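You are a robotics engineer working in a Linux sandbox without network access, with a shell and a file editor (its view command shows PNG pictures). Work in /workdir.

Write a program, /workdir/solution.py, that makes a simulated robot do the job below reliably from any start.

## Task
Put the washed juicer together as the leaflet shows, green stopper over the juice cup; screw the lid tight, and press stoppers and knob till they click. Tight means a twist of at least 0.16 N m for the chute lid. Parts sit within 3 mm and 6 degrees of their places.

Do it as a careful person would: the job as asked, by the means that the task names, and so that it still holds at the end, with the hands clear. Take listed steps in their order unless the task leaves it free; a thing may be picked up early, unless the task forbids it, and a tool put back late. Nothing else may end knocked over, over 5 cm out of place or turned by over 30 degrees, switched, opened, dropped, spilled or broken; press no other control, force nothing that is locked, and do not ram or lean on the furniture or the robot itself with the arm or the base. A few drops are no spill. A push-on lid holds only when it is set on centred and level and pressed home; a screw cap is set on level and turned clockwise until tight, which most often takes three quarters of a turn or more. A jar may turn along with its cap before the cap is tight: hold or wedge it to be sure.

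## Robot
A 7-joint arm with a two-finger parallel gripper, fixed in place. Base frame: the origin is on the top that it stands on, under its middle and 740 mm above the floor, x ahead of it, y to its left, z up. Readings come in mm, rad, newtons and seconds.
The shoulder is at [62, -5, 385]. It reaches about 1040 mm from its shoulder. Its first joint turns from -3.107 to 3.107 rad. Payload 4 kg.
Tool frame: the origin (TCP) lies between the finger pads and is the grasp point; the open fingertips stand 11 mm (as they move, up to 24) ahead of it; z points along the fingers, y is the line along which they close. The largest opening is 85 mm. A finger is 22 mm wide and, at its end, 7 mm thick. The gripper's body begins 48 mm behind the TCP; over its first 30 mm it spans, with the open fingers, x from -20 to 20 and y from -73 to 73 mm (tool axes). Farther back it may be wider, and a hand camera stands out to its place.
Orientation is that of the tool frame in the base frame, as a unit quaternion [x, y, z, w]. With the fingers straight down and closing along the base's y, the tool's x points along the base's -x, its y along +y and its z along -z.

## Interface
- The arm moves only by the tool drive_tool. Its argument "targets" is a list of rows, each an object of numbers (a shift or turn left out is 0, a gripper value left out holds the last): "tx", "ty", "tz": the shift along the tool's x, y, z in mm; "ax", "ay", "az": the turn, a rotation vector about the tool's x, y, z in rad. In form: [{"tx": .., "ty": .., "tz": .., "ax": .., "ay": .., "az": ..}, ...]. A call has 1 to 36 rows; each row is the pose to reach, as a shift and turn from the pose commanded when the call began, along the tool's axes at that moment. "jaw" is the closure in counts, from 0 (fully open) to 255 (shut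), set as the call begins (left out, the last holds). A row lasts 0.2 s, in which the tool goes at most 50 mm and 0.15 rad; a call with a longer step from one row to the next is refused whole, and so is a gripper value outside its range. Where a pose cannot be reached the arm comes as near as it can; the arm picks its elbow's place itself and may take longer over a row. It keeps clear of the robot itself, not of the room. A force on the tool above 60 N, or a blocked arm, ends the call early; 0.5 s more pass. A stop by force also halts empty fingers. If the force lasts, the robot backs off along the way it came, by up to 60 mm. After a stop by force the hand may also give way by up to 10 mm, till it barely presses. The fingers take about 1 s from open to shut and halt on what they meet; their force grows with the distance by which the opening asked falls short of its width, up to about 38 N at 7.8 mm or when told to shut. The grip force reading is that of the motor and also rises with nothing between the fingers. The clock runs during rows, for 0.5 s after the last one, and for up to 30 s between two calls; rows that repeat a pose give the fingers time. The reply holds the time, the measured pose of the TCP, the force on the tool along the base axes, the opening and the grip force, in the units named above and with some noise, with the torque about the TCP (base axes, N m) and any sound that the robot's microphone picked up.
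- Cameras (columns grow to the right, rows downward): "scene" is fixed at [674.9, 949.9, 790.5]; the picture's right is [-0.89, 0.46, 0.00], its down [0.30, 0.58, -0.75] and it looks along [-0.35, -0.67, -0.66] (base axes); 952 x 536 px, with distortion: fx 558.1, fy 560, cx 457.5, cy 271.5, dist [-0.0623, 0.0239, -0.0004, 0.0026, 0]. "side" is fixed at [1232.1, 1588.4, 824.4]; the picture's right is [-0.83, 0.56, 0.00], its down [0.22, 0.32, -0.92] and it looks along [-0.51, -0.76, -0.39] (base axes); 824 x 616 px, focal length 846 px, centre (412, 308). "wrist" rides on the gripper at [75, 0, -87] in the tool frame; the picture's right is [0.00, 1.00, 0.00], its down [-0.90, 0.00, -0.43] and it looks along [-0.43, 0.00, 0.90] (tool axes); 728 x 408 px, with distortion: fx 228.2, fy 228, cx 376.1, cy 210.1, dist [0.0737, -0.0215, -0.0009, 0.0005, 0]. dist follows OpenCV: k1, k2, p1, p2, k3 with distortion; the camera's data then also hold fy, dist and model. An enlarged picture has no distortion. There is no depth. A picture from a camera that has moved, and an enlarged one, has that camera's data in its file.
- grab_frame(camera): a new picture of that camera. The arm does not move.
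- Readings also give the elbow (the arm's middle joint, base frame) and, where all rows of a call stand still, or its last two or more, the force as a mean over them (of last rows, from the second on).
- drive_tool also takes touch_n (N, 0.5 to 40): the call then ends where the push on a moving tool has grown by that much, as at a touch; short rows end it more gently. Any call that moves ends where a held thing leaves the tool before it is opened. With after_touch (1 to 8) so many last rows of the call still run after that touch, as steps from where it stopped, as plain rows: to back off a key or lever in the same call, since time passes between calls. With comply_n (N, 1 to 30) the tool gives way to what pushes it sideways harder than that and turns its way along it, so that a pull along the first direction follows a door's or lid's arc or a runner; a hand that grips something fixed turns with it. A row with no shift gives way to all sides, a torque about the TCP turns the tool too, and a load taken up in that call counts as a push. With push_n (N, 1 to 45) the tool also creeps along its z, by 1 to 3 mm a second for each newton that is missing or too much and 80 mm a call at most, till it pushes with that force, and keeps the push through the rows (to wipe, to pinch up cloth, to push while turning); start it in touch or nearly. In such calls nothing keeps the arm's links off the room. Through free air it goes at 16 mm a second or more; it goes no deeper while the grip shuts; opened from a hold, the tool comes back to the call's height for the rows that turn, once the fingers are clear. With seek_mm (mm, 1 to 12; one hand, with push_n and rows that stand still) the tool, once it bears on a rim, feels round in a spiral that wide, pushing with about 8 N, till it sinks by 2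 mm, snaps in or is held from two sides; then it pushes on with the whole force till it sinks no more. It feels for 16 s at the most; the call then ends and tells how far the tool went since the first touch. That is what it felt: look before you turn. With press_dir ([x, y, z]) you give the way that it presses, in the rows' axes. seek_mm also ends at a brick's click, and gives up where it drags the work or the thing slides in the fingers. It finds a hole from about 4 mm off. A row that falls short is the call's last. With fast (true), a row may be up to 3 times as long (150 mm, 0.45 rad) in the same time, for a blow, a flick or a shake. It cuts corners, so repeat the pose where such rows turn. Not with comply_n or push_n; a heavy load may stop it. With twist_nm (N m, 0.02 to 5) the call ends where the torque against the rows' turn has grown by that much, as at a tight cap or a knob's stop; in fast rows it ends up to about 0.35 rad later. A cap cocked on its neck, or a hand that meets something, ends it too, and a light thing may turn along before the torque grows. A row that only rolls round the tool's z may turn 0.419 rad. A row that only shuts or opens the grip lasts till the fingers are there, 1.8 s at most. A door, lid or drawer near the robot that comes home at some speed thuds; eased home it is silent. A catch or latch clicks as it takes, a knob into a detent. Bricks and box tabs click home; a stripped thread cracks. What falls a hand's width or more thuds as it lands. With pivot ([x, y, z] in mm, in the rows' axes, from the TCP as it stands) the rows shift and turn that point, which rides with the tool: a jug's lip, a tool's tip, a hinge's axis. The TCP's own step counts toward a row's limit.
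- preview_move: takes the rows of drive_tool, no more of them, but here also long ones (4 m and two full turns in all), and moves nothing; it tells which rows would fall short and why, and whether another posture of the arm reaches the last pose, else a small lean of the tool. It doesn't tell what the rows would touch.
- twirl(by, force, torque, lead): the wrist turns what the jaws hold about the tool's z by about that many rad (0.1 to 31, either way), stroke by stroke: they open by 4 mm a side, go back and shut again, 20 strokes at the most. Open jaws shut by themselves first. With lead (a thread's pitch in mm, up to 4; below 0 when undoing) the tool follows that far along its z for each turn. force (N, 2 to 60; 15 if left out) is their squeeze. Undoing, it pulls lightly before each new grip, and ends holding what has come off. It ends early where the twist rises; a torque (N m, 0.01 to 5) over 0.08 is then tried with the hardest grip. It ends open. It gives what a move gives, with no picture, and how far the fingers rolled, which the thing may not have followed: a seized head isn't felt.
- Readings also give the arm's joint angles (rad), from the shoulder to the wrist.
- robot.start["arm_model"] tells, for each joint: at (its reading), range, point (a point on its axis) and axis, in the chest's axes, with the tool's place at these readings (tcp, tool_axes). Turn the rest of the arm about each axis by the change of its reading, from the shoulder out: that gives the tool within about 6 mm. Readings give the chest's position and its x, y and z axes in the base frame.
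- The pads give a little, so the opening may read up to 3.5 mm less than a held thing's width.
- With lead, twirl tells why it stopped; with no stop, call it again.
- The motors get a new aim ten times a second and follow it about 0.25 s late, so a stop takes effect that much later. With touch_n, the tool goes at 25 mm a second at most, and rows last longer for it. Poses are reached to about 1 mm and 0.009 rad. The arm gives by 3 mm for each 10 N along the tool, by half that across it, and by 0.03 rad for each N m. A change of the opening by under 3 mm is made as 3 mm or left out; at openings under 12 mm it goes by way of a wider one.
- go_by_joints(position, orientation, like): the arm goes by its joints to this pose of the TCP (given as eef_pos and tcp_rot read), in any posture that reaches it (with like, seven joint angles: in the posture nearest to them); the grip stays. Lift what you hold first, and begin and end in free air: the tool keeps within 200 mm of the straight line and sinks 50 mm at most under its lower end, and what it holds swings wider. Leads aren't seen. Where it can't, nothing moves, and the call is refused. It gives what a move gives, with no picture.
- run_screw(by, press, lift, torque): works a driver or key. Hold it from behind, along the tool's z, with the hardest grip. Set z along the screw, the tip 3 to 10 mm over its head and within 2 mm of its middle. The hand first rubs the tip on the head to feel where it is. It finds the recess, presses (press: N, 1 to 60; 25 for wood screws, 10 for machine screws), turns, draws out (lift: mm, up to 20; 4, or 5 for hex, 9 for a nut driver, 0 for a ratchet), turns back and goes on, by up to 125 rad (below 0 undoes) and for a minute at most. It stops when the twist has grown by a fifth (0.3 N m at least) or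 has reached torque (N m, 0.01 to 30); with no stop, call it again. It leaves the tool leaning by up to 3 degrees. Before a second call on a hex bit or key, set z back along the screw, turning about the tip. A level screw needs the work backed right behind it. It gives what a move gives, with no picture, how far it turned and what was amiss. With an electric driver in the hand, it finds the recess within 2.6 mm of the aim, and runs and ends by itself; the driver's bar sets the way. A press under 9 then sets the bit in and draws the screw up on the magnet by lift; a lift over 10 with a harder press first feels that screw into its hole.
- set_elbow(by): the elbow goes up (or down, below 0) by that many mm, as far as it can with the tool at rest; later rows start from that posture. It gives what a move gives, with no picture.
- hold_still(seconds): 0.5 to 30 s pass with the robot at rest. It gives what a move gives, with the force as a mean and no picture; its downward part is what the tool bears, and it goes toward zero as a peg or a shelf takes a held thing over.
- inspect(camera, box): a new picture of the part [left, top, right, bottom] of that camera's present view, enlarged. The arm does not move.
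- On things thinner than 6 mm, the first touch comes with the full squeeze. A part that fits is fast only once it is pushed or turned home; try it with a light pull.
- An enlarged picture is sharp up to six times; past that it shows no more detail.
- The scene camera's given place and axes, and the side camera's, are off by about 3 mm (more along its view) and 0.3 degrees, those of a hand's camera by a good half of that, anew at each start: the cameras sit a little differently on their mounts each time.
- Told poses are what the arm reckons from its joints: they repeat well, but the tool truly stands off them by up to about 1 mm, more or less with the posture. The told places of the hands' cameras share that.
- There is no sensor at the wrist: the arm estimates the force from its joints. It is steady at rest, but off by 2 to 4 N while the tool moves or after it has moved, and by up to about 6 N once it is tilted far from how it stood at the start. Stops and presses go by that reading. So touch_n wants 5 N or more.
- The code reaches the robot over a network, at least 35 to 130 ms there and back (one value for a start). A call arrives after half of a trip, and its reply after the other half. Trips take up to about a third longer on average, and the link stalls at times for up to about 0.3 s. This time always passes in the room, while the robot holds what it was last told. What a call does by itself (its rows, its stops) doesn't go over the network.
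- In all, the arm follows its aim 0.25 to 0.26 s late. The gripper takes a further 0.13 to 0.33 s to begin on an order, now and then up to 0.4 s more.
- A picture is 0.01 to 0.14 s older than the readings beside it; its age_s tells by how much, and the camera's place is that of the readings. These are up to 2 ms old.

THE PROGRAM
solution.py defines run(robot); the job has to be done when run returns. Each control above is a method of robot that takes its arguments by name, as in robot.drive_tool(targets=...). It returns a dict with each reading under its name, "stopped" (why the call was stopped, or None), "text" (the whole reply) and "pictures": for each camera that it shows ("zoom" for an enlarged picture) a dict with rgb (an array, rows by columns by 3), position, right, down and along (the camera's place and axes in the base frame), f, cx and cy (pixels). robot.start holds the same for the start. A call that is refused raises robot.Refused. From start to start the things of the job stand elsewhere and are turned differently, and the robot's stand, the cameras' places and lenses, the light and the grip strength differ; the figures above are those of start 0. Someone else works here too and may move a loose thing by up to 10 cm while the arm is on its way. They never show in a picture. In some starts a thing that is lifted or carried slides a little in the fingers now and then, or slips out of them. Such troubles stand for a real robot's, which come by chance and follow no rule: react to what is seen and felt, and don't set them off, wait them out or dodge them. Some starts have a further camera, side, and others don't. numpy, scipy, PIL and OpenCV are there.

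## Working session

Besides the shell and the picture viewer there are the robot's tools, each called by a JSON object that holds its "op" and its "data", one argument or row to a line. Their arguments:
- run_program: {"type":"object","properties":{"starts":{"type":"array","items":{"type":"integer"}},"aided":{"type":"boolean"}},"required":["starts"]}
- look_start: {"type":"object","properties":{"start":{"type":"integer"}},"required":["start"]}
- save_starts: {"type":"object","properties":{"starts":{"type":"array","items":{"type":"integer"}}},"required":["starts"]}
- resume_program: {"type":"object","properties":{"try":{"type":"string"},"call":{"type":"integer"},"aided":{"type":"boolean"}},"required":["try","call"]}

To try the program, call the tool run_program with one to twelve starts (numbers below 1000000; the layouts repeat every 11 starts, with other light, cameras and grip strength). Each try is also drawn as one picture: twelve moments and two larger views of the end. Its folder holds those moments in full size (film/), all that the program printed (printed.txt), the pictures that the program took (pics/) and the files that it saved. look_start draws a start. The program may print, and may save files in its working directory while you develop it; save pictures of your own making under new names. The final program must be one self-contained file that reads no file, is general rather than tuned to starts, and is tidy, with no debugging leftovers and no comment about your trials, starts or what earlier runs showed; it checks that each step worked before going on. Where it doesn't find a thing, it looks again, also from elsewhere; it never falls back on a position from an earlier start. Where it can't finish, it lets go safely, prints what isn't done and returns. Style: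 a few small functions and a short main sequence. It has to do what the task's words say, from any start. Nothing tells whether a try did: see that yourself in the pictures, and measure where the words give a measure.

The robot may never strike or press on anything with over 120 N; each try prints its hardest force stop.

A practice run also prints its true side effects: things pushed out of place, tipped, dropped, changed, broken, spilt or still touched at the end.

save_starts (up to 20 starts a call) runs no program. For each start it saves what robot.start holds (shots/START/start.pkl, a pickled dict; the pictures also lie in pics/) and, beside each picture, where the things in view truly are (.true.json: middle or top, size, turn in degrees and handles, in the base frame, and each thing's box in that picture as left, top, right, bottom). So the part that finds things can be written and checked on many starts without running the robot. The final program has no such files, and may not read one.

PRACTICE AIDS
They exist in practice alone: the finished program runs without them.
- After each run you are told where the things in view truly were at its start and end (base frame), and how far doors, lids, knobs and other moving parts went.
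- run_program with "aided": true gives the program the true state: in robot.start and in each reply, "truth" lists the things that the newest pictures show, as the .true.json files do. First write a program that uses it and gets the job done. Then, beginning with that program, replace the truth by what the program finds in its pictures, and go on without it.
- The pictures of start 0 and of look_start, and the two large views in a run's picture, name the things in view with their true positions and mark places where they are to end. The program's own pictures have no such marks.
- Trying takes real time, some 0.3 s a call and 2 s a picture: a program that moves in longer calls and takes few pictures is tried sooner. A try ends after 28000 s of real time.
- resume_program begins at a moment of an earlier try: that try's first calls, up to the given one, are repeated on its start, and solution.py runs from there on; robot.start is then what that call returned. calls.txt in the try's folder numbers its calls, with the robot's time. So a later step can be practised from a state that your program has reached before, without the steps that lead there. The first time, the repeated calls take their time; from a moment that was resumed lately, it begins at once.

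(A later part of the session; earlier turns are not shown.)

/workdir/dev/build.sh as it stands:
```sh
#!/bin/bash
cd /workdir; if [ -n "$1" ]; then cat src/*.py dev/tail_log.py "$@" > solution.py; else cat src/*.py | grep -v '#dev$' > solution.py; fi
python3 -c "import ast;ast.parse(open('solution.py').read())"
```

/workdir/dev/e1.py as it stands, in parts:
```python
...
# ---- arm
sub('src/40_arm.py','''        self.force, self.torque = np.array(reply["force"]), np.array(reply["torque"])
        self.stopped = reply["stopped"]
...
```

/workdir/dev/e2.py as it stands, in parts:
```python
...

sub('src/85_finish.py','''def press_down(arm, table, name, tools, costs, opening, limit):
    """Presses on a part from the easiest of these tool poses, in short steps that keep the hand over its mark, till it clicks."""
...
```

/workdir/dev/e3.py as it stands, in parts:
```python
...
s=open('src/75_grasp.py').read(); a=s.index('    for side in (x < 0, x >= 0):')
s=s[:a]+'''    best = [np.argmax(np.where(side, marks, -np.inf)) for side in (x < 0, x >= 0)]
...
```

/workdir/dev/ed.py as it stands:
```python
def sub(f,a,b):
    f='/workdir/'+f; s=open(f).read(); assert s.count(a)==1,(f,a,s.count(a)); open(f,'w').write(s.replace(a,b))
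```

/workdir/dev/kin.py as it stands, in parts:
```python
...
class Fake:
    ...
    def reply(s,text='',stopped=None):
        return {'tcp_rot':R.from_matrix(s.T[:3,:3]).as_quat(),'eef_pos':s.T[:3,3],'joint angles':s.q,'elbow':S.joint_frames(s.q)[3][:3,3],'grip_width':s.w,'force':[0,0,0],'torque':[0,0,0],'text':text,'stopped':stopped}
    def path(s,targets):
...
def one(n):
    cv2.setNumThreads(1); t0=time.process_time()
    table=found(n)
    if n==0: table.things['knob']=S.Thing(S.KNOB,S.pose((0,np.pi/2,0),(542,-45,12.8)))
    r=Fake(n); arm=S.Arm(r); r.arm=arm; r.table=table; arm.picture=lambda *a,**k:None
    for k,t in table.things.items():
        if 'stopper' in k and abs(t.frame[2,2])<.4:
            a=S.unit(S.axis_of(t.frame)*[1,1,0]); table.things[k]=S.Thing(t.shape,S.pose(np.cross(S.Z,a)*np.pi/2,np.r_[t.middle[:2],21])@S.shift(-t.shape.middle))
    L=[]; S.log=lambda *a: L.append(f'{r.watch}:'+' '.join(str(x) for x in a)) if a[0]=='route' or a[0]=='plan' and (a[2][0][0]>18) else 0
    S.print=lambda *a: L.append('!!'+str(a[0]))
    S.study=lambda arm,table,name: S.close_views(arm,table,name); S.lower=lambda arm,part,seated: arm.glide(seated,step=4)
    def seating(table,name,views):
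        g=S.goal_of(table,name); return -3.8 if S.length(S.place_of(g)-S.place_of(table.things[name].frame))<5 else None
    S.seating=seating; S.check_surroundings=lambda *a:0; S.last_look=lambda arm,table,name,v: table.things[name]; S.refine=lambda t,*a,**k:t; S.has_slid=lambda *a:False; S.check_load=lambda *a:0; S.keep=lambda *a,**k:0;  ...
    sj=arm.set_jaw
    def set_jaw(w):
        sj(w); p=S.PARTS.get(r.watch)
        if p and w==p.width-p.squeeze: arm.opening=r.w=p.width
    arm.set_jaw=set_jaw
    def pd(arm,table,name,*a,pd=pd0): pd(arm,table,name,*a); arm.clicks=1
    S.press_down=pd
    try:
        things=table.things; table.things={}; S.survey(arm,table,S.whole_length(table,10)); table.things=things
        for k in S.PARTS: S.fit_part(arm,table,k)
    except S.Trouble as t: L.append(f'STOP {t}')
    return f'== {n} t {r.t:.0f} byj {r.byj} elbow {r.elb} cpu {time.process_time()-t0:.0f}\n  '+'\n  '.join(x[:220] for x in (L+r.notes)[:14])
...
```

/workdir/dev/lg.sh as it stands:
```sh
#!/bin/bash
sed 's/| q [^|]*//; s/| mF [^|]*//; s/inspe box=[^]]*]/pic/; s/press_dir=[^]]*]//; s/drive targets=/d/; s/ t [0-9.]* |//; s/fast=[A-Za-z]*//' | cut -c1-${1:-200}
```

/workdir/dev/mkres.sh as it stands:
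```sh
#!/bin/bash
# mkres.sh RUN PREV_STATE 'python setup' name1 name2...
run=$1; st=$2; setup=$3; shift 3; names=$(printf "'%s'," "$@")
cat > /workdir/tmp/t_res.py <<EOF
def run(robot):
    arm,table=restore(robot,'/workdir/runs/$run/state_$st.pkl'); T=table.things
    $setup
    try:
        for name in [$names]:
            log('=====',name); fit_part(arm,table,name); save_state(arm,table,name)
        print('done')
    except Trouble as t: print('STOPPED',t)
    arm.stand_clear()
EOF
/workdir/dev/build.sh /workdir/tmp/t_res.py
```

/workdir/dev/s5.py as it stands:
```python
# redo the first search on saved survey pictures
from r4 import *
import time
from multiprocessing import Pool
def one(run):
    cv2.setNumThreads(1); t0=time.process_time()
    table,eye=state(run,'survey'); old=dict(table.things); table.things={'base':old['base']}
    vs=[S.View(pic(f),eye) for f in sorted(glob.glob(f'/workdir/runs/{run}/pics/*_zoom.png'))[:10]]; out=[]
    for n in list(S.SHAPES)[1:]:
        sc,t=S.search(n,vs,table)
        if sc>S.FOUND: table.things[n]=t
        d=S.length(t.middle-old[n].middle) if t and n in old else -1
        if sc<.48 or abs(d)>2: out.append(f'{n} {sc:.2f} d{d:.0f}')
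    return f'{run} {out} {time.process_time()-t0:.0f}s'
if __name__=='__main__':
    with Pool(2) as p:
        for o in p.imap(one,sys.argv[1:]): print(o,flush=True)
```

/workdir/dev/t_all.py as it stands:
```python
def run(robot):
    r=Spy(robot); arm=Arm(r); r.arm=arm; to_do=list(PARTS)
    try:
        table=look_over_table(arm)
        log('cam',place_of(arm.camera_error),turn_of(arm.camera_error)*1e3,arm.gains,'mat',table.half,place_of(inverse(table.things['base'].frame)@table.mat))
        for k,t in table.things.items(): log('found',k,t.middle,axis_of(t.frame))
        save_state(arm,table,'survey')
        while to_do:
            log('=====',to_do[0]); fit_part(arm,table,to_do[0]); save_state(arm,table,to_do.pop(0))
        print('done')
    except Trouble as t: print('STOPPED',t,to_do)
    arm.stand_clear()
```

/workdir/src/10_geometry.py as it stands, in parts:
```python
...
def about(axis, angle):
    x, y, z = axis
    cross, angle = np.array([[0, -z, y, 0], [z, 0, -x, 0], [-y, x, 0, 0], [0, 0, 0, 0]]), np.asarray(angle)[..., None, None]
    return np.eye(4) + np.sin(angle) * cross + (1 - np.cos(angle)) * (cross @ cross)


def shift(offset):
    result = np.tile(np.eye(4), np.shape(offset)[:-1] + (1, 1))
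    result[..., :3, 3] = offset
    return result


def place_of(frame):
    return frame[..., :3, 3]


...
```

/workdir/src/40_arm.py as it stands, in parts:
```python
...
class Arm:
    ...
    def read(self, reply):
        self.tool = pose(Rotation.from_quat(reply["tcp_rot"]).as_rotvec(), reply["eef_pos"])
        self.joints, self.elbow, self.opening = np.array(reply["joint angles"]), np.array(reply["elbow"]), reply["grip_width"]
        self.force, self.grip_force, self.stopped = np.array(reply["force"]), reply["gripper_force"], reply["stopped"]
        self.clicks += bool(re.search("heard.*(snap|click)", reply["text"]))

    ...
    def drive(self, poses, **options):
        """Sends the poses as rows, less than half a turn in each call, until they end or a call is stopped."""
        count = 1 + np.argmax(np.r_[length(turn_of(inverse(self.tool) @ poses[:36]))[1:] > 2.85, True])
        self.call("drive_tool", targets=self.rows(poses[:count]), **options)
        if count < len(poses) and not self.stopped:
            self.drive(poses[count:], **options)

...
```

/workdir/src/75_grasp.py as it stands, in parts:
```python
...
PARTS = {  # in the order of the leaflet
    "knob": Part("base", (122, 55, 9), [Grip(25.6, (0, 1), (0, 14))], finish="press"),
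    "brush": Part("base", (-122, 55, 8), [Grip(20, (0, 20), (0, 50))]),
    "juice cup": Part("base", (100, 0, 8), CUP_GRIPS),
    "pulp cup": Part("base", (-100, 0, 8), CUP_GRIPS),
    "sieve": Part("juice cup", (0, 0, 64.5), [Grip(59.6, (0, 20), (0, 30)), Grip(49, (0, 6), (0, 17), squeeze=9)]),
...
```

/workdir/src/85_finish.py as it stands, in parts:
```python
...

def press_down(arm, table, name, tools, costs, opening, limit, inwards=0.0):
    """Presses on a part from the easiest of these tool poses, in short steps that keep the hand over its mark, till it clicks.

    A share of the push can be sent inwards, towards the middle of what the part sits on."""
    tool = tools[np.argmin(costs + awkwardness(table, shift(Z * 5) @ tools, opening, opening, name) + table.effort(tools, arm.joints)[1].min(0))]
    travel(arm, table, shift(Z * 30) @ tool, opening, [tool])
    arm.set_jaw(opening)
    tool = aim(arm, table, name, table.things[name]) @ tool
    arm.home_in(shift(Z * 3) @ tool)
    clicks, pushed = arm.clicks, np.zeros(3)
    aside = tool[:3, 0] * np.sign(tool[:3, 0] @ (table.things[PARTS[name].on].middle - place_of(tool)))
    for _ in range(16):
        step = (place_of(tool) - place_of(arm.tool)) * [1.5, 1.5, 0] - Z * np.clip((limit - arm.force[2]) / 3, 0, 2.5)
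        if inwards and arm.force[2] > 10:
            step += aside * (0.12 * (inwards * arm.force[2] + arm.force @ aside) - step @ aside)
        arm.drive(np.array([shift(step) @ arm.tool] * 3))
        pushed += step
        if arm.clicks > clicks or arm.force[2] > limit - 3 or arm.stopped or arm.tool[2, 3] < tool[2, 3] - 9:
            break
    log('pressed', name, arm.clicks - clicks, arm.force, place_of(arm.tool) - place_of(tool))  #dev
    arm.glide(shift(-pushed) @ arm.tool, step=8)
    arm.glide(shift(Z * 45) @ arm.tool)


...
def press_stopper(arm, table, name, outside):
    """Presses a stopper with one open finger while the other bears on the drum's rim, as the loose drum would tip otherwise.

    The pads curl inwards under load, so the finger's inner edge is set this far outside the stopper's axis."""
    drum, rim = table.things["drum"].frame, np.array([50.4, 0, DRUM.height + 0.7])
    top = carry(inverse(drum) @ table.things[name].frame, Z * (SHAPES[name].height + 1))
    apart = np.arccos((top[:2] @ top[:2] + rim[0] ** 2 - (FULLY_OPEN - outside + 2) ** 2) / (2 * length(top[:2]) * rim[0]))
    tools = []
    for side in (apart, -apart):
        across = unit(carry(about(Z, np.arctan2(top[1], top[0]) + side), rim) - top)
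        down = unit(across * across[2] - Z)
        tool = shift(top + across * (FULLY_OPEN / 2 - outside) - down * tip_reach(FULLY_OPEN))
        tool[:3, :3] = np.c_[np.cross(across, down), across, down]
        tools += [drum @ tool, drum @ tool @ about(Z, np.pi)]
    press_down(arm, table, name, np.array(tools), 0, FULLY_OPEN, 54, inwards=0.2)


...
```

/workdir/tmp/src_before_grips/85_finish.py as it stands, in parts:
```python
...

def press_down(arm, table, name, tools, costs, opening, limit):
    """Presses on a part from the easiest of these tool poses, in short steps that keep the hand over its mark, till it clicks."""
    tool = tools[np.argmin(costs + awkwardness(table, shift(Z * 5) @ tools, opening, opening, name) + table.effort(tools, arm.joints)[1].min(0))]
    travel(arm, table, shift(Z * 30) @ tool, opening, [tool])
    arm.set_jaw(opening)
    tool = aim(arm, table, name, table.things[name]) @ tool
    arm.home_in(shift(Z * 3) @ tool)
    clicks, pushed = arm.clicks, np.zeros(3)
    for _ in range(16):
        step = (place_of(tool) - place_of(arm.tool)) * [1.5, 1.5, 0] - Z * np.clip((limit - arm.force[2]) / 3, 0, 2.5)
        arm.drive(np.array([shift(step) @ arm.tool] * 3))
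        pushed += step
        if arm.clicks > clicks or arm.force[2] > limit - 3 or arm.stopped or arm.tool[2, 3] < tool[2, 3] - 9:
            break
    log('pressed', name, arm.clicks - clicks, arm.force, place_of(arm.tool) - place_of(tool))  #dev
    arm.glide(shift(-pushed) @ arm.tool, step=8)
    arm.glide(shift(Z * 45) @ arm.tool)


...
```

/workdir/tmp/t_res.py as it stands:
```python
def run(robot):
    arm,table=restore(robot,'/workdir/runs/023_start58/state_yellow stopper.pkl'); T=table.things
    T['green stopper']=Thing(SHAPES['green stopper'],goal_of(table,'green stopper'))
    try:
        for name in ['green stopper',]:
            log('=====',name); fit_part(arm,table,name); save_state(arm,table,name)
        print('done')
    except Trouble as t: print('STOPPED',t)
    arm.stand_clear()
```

{"op": "resume_program", "data": {
  "try": "023_start58",
  "call": 334,
  "aided": true
}}

```text
start 58: the program ran to its end; ended at 724 s after 45 calls; force stops 0; side effects: none; picture: runs/024_start58/film.png
truly, at the start (base frame, mm): clear juice cup middle [481.0, 438.0, 55.0], turned 176.0 degrees; black pulp cup middle [528.0, -193.0, 55.0], turned -46.0 degrees; green froth sieve middle [512.0, 715.0, 21.0], turned -102.0 degrees; juicer drum middle [292.0, -53.0, 40.0], turned 90.0 degrees; orange shaft seal middle [480.0, 250.0, 22.0], turned -15.0 degrees; grey wiper frame middle [427.0, -53.0, 45.0], turned 90.0 degrees; mesh strainer middle [542.0, -32.0, 52.0], turned -2.0 degrees; brown auger middle [504.0, 565.0, 48.0], turned -76.0 degrees; red hopper middle [287.0, 622.0, 32.0], turned 90.0 degrees; black pusher middle [396.0, 633.0, 59.0], turned 4.0 degrees; mesh brush middle [492.0, 642.0, 61.0], turned 90.0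 degrees; green juice stopper middle [590.0, 54.0, 13.0], turned 4.0 degrees; yellow pulp stopper middle [482.0, 371.0, 21.0], turned -165.0 degrees; chute lid middle [257.0, 497.0, 68.0], turned 7.0 degrees; speed knob middle [448.0, 43.0, 22.0], turned 173.0 degrees; juicer motor base middle [352.0, 247.0, 88.0], turned 90.0 degrees
truly, at the end (base frame, mm): clear juice cup middle [352.0, 348.0, 63.0], turned -94.0 degrees; black pulp cup middle [352.0, 148.0, 63.0], turned 149.0 degrees; green froth sieve middle [351.0, 348.0, 100.0], turned -86.0 degrees; juicer drum middle [352.0, 247.0, 155.0], turned 90.0 degrees; orange shaft seal middle [480.0, 250.0, 22.0], turned -15.0 degrees; grey wiper frame middle [427.0, -53.0, 45.0], turned 90.0 degrees; mesh strainer middle [542.0, -32.0, 52.0], turned -2.0 degrees; brown auger middle [504.0, 565.0, 48.0], turned -76.0 degrees; red hopper middle [287.0, 622.0, 32.0], turned 90.0 degrees; black pusher middle [396.0, 633.0, 59.0], turned 4.0 degrees; mesh brush middle [298.0, 125.0, 69.0], turned 162.0 degrees; green juice stopper middle [351.0, 328.0, 163.0], turned 153.0 degrees; yellow pulp stopper middle [352.0, 166.0, 163.0], turned -46.0 degrees; chute lid middle [257.0, 497.0, 68.0], turned 7.0 degrees; speed knob middle [297.0, 369.0, 32.0], turned 45.0 degrees; juicer motor base middle [352.0, 247.0, 88.0], turned 90.0 degrees
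done
```

```bash
cd /workdir; cat runs/024_start58/log.txt | dev/lg.sh 150 | sed -n '6,70p'
```

```text
study green stopper [0.72] [351.66 330.56 163.7 ] [0. 0. 1.]
measured green stopper [0.73 0.73 0.72 0.68] [ 1.72  0.32 -0.71] [ 0.03  0.01 -0.  ] tilt 0.0
#5 d7  jaw=0 p [329.1, 300.4, 221.5] | F [-0.5, 1.2, 0.3] | T [-0.09, -0.02, -0.05] | w 85.2 | gf 0.1 | 
#6 d1 jaw=0 p [329.2, 300.2, 221.5] | F [-0.5, 1.1, 0.4] | T [-0.07, -0.02, -0.04] | w 85.2 | gf 0.0 | 
#7 pic  TRUE [353.0, 330.0, 164.0] tilt 0 yaw 153.0
aim green stopper [-0.37 -0.17 -0.05]
#8 d3 touch_n=10 p [329.6, 300.5, 195.2] | F [0.6, -0.4, 2.2] | T [0.16, 0.22, 0.16] | w 85.2 | gf 0.0 | 
#9 d3 p [329.8, 300.2, 192.3] | F [-1.5, 0.1, 1.3] | T [0.14, -0.14, 0.1] | w 85.2 | gf 0.1 | 
#10 d3 p [329.2, 299.2, 190.2] | F [-0.6, 2.3, 0.8] | T [-0.17, -0.04, 0.03] | w 85.2 | gf 0.2 | 
#11 d3 p [330.0, 301.6, 189.7] | F [-0.4, -1.0, 5.8] | T [0.03, 0.1, -0.02] | w 85.2 | gf 1.6 | 
#12 d3 p [329.5, 300.6, 189.5] | F [-0.1, 1.0, 7.3] | T [0.03, 0.12, -0.06] | w 86.0 | gf 3.6 | 
#13 d3 p [329.4, 300.4, 189.3] | F [-0.4, 0.8, 11.7] | T [-0.05, 0.16, -0.06] | w 86.0 | gf 3.6 | 
#14 d3 p [329.7, 300.6, 189.2] | F [-2.4, 1.1, 18.1] | T [-0.18, 0.27, -0.12] | w 86.4 | gf 4.5 | 
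#15 d3 p [329.7, 300.5, 189.1] | F [-2.7, 1.0, 22.4] | T [-0.22, 0.28, -0.14] | w 86.4 | gf 3.5 | 
#16 d3 p [329.9, 300.8, 189.0] | F [-3.4, 0.6, 28.5] | T [-0.37, 0.38, -0.15] | w 86.4 | gf 4.0 | 
#17 d3 p [329.7, 300.0, 188.9] | F [-3.4, 0.4, 32.3] | T [-0.25, 0.29, -0.13] | w 86.4 | gf 4.6 | 
#18 d3 p [329.9, 300.3, 188.9] | F [-3.9, -0.1, 36.6] | T [-0.36, 0.39, -0.13] | w 86.4 | gf 4.6 | 
#19 d3 p [330.0, 300.2, 188.8] | F [-5.5, 0.6, 42.8] | T [-0.45, 0.46, -0.19] | w 86.4 | gf 5.4 | 
#20 d3 p [330.2, 300.4, 188.7] | F [-5.8, 0.3, 46.9] | T [-0.55, 0.56, -0.2] | w 86.8 | gf 5.4 | 
#21 d3 p [330.1, 300.1, 188.5] | F [-7.6, 1.0, 53.1] | T [-0.64, 0.62, -0.24] | w 86.8 | gf 6.7 | 
pressed green stopper 0 [-7.6  1.  53.1] [ 0.6  -0.11 -3.15]
#22 d6 p [329.5, 299.7, 195.3] | F [0.3, 0.5, -1.3] | T [-0.05, 0.19, -0.06] | w 85.2 | gf 0.1 | 
#23 d2 p [330.0, 300.1, 240.8] | F [-0.2, 1.8, 0.0] | T [-0.29, 0.12, 0.01] | w 85.2 | gf 0.1 | 
#24 d2  jaw=0 p [329.4, 299.1, 221.4] | F [-0.1, -0.3, -0.2] | T [0.09, 0.17, 0.03] | w 85.2 | gf 0.0 | 
#25 d1 jaw=0 p [329.3, 299.1, 221.2] | F [-0.1, -0.3, -0.2] | T [0.1, 0.17, 0.04] | w 85.2 | gf 0.1 | 
#26 pic  TRUE [352.0, 329.0, 164.0] tilt 0 yaw 153.0
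aim green stopper [-0.16 -0.95 -0.03]
#27 d3 touch_n=10 p [328.8, 298.8, 194.6] | F [-0.1, 0.1, 1.6] | T [0.17, 0.04, -0.02] | w 85.2 | gf 0.0 | 
#28 d2 touch_n=10 p [329.5, 298.4, 194.6] | F [-0.8, 1.3, 1.3] | T [-0.05, -0.03, 0.01] | w 85.2 | gf 0.0 | 
#29 d3 p [328.9, 299.0, 192.6] | F [0.6, -0.7, -0.6] | T [0.26, 0.21, -0.03] | w 85.2 | gf 0.1 | 
#30 d3 p [329.5, 298.2, 190.3] | F [-0.3, 1.7, 1.2] | T [0.15, 0.0, 0.04] | w 85.2 | gf 1.2 | 
#31 d3 p [329.7, 298.5, 189.9] | F [-0.4, 0.5, 6.2] | T [0.24, 0.09, 0.05] | w 85.2 | gf 1.3 | 
#32 d3 p [329.3, 298.9, 189.5] | F [0.4, -0.2, 10.9] | T [0.14, 0.13, 0.06] | w 85.6 | gf 1.3 | 
#33 d3 p [329.3, 298.9, 189.4] | F [-0.5, 0.5, 15.5] | T [0.07, 0.14, 0.07] | w 85.6 | gf 2.0 | 
#34 d3 p [329.4, 298.8, 189.3] | F [-1.5, -0.3, 21.4] | T [0.01, 0.18, 0.04] | w 85.6 | gf 2.5 | 
#35 d3 p [329.4, 298.9, 189.2] | F [-2.1, -1.0, 25.8] | T [-0.08, 0.23, 0.04] | w 85.6 | gf 2.0 | 
#36 d3 p [329.5, 298.7, 189.1] | F [-3.0, 0.0, 29.9] | T [-0.09, 0.24, 0.03] | w 85.6 | gf 2.7 | 
#37 d3 p [329.6, 298.7, 189.1] | F [-3.2, 0.5, 35.8] | T [-0.16, 0.31, 0.0] | w 85.6 | gf 2.5 | 
#38 d3 p [329.6, 298.8, 189.0] | F [-4.0, -0.2, 40.2] | T [-0.21, 0.34, 0.0] | w 86.0 | gf 3.4 | 
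#39 d3 p [329.8, 298.7, 189.2] | F [-5.4, 1.1, 46.1] | T [-0.32, 0.44, -0.06] | w 86.0 | gf 3.1 | 
#40 d3 p [329.7, 298.4, 188.8] | F [-7.1, 0.4, 52.7] | T [-0.52, 0.48, -0.43] | w 86.0 | gf 3.3 | heard snap | 
pressed green stopper 1 [-7.1  0.4 52.7] [ 0.45 -0.12 -2.88]
#41 d5 p [329.2, 298.5, 194.7] | F [-0.2, 0.6, -2.0] | T [0.02, 0.07, 0.08] | w 85.2 | gf 0.1 | 
#42 d2 p [329.8, 298.5, 240.4] | F [-0.6, -0.2, -0.7] | T [0.1, 0.08, -0.05] | w 85.2 | gf 0.0 | 
STATE green stopper call 42 cpu 6
#43 d5  p [329.4, 298.9, 413.8] | F [-0.9, 1.0, -2.2] | T [-0.05, -0.05, 0.05] | w 85.2 | gf 0.1 | 
```

```bash
cd /workdir/dev; cat > e4.py <<'E'
from ed import sub
import os; os.chdir('/workdir')
sub('src/85_finish.py','''opening, limit, inwards=0.0):
    """Presses on a part from the easiest of these tool poses, in short steps that keep the hand over its mark, till it clicks.

    A share of the push can be sent inwards, towards the middle of what the part sits on."""
''','''opening, limit):
    """Presses on a part from the easiest of these tool poses till it clicks.

    The arm gives under the load, so short steps keep the hand over its mark, and rock it till both fingers bear alike."""
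''')
sub('src/85_finish.py','''    aside = tool[:3, 0] * np.sign(tool[:3, 0] @ (table.things[PARTS[name].on].middle - place_of(tool)))
''','')
sub('src/85_finish.py','''        if inwards and arm.force[2] > 10:
            step += aside * (0.12 * (inwards * arm.force[2] + arm.force @ aside) - step @ aside)
        arm.drive(np.array([shift(step) @ arm.tool] * 3))
''','''        rock = np.clip(0.025 * arm.torque @ tool[:3, 0], -0.012, 0.012) * (arm.force[2] > 10)
        arm.drive(np.array([shift(step) @ arm.tool @ about(X, rock)] * 3))
''')
sub('src/85_finish.py','FULLY_OPEN, 54, inwards=0.2)','FULLY_OPEN, 54)')
sub('src/40_arm.py','''        self.force, self.grip_force, self.stopped = np.array(reply["force"]), reply["gripper_force"], reply["stopped"]
''','''        self.force, self.torque, self.grip_force = np.array(reply["force"]), np.array(reply["torque"]), reply["gripper_force"]
        self.stopped = reply["stopped"]
''')
E
python3 e4.py; cd ..; dev/mkres.sh 023_start58 'yellow stopper' "T['green stopper']=Thing(SHAPES['green stopper'],goal_of(table,'green stopper'))" 'green stopper'
```

```text
(no output)
```

{"op": "resume_program", "data": {
  "try": "023_start58",
  "call": 334,
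  "aided": true
}}

```text
start 58: the program ran to its end; ended at 701 s after 26 calls; force stops 0; side effects: none; picture: runs/025_start58/film.png
truly, at the start (base frame, mm): clear juice cup middle [481.0, 438.0, 55.0], turned 176.0 degrees; black pulp cup middle [528.0, -193.0, 55.0], turned -46.0 degrees; green froth sieve middle [512.0, 715.0, 21.0], turned -102.0 degrees; juicer drum middle [292.0, -53.0, 40.0], turned 90.0 degrees; orange shaft seal middle [480.0, 250.0, 22.0], turned -15.0 degrees; grey wiper frame middle [427.0, -53.0, 45.0], turned 90.0 degrees; mesh strainer middle [542.0, -32.0, 52.0], turned -2.0 degrees; brown auger middle [504.0, 565.0, 48.0], turned -76.0 degrees; red hopper middle [287.0, 622.0, 32.0], turned 90.0 degrees; black pusher middle [396.0, 633.0, 59.0], turned 4.0 degrees; mesh brush middle [492.0, 642.0, 61.0], turned 90.0 degrees; green juice stopper middle [590.0, 54.0, 13.0], turned 4.0 degrees; yellow pulp stopper middle [482.0, 371.0, 21.0], turned -165.0 degrees; chute lid middle [257.0, 497.0, 68.0], turned 7.0 degrees; speed knob middle [448.0, 43.0, 22.0], turned 173.0 degrees; juicer motor base middle [352.0, 247.0, 88.0], turned 90.0 degrees
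truly, at the end (base frame, mm): clear juice cup middle [352.0, 347.0, 63.0], turned -94.0 degrees; black pulp cup middle [352.0, 148.0, 63.0], turned 149.0 degrees; green froth sieve middle [351.0, 348.0, 100.0], turned -86.0 degrees; juicer drum middle [352.0, 246.0, 155.0], turned 92.0 degrees; orange shaft seal middle [480.0, 250.0, 22.0], turned -15.0 degrees; grey wiper frame middle [427.0, -53.0, 45.0], turned 90.0 degrees; mesh strainer middle [542.0, -32.0, 52.0], turned -2.0 degrees; brown auger middle [504.0, 565.0, 48.0], turned -76.0 degrees; red hopper middle [287.0, 622.0, 32.0], turned 90.0 degrees; black pusher middle [396.0, 633.0, 59.0], turned 4.0 degrees; mesh brush middle [298.0, 125.0, 69.0], turned 162.0 degrees; green juice stopper middle [349.0, 327.0, 163.0], turned 155.0 degrees; yellow pulp stopper middle [355.0, 165.0, 163.0], turned -44.0 degrees; chute lid middle [257.0, 497.0, 68.0], turned 7.0 degrees; speed knob middle [297.0, 369.0, 32.0], turned 45.0 degrees; juicer motor base middle [352.0, 247.0, 88.0], turned 90.0 degrees
done
```

```bash
cd /workdir; cat runs/025_start58/log.txt | dev/lg.sh 150 | sed -n '10,50p'
```

```text
#7 pic  TRUE [353.0, 330.0, 164.0] tilt 0 yaw 153.0
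aim green stopper [-0.3  -0.13 -0.05]
#8 d3 touch_n=10 p [329.2, 299.5, 194.0] | F [0.3, -0.5, 1.8] | T [0.16, 0.19, 0.07] | w 85.2 | gf 0.0 | 
#9 d2 touch_n=10 p [329.7, 300.2, 195.2] | F [-1.3, -0.5, 0.7] | T [0.17, -0.12, 0.07] | w 85.2 | gf 0.1 | 
#10 d2 touch_n=10 p [329.9, 300.0, 193.9] | F [-0.8, 1.1, 0.7] | T [-0.02, -0.07, 0.1] | w 85.2 | gf 0.2 | 
#11 d3 p [329.0, 300.9, 192.2] | F [0.5, 0.8, 1.0] | T [0.01, 0.23, -0.01] | w 85.2 | gf 0.1 | 
#12 d3 p [329.8, 299.9, 190.2] | F [-0.1, 1.5, 2.2] | T [0.08, 0.01, 0.08] | w 85.2 | gf 0.9 | 
#13 d3 p [330.5, 300.7, 189.2] | F [0.2, 0.8, 6.1] | T [0.1, 0.02, 0.05] | w 85.2 | gf 1.5 | 
#14 d3 p [330.3, 300.6, 189.1] | F [1.3, 0.2, 11.6] | T [0.02, 0.07, 0.07] | w 85.6 | gf 2.3 | 
#15 d3 p [329.8, 300.8, 188.9] | F [2.1, 0.1, 14.9] | T [-0.05, 0.13, 0.08] | w 85.6 | gf 1.8 | 
#16 d3 p [329.9, 300.4, 188.8] | F [1.8, 0.3, 21.0] | T [-0.1, 0.15, 0.06] | w 85.6 | gf 2.7 | 
#17 d3 p [329.8, 300.5, 188.7] | F [0.6, 0.0, 25.3] | T [-0.08, 0.13, 0.01] | w 85.6 | gf 2.3 | 
#18 d3 p [329.8, 300.8, 188.7] | F [0.0, -0.7, 29.6] | T [-0.14, 0.19, 0.02] | w 85.6 | gf 2.3 | 
#19 d3 p [329.9, 301.4, 188.5] | F [0.8, 1.6, 34.9] | T [-0.31, 0.2, -0.01] | w 86.0 | gf 2.4 | 
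#20 d3 p [330.0, 300.9, 188.5] | F [1.6, 3.0, 40.0] | T [-0.1, 0.18, -0.03] | w 86.0 | gf 2.8 | 
#21 d3 p [329.8, 300.5, 187.8] | F [1.1, 3.2, 43.5] | T [-0.07, 0.3, 0.05] | w 86.0 | gf 3.5 | heard snap | 
pressed green stopper 1 [ 1.1  3.2 43.5] [ 0.22  0.26 -3.85]
#22 d5 p [329.7, 300.8, 194.1] | F [0.1, 1.5, -3.5] | T [-0.16, 0.08, 0.0] | w 85.2 | gf 0.1 | 
#23 d2 p [329.9, 301.2, 239.9] | F [0.2, -0.9, -3.3] | T [0.07, 0.09, -0.01] | w 85.2 | gf 0.1 | 
STATE green stopper call 23 cpu 6
#24 d5  p [329.7, 300.6, 415.0] | F [0.1, -0.3, -0.4] | T [0.12, 0.23, -0.02] | w 85.2 | gf 0.0 | 
```

```bash
cd /workdir/dev; cat > e5.py <<'E'
from ed import sub
import os; os.chdir('/workdir')
sub('src/85_finish.py','0.025 * arm.torque','0.033 * arm.torque')
sub('dev/kin.py',"'force':[0,0,0],","'force':[0,0,0],'gripper_force':20*(s.w<84),")
sub('dev/kin.py',"or a[0]=='plan' and (a[2][0][0]>18) else 0","or a[0]=='plan' and a[2]>2 and a[3]>18 else 0")
sub('dev/kin.py',"if p and w==p.width-p.squeeze: arm.opening=r.w=p.width","for g in p.grips if p else ():\n            if w==g.width-g.squeeze: arm.opening=r.w=g.width")
E
python3 e5.py; export OMP_NUM_THREADS=1 OPENBLAS_NUM_THREADS=1; timeout 560 python3 kin.py 0 10 5 4 7 1
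```

```text
== 0 t 526 byj 8 elbow 4 cpu 94
  
== 10 t 546 byj 3 elbow 3 cpu 148
  seal:plan seal 10 inf
  pusher:plan pusher 10 inf
== 5 t 553 byj 10 elbow 6 cpu 139
  pusher:plan pusher 10 inf
== 4 t 556 byj 4 elbow 7 cpu 144
  seal:plan seal 10 inf
== 7 t 541 byj 3 elbow 9 cpu 125
  seal:plan seal 10 inf
== 1 t 564 byj 2 elbow 8 cpu 150
  pulp cup:plan pulp cup 10 inf
  pulp cup:route -4.4
  sieve:plan sieve 10 inf
```

```bash
cd /workdir; dev/build.sh dev/t_all.py
```

```text
(no output)
```

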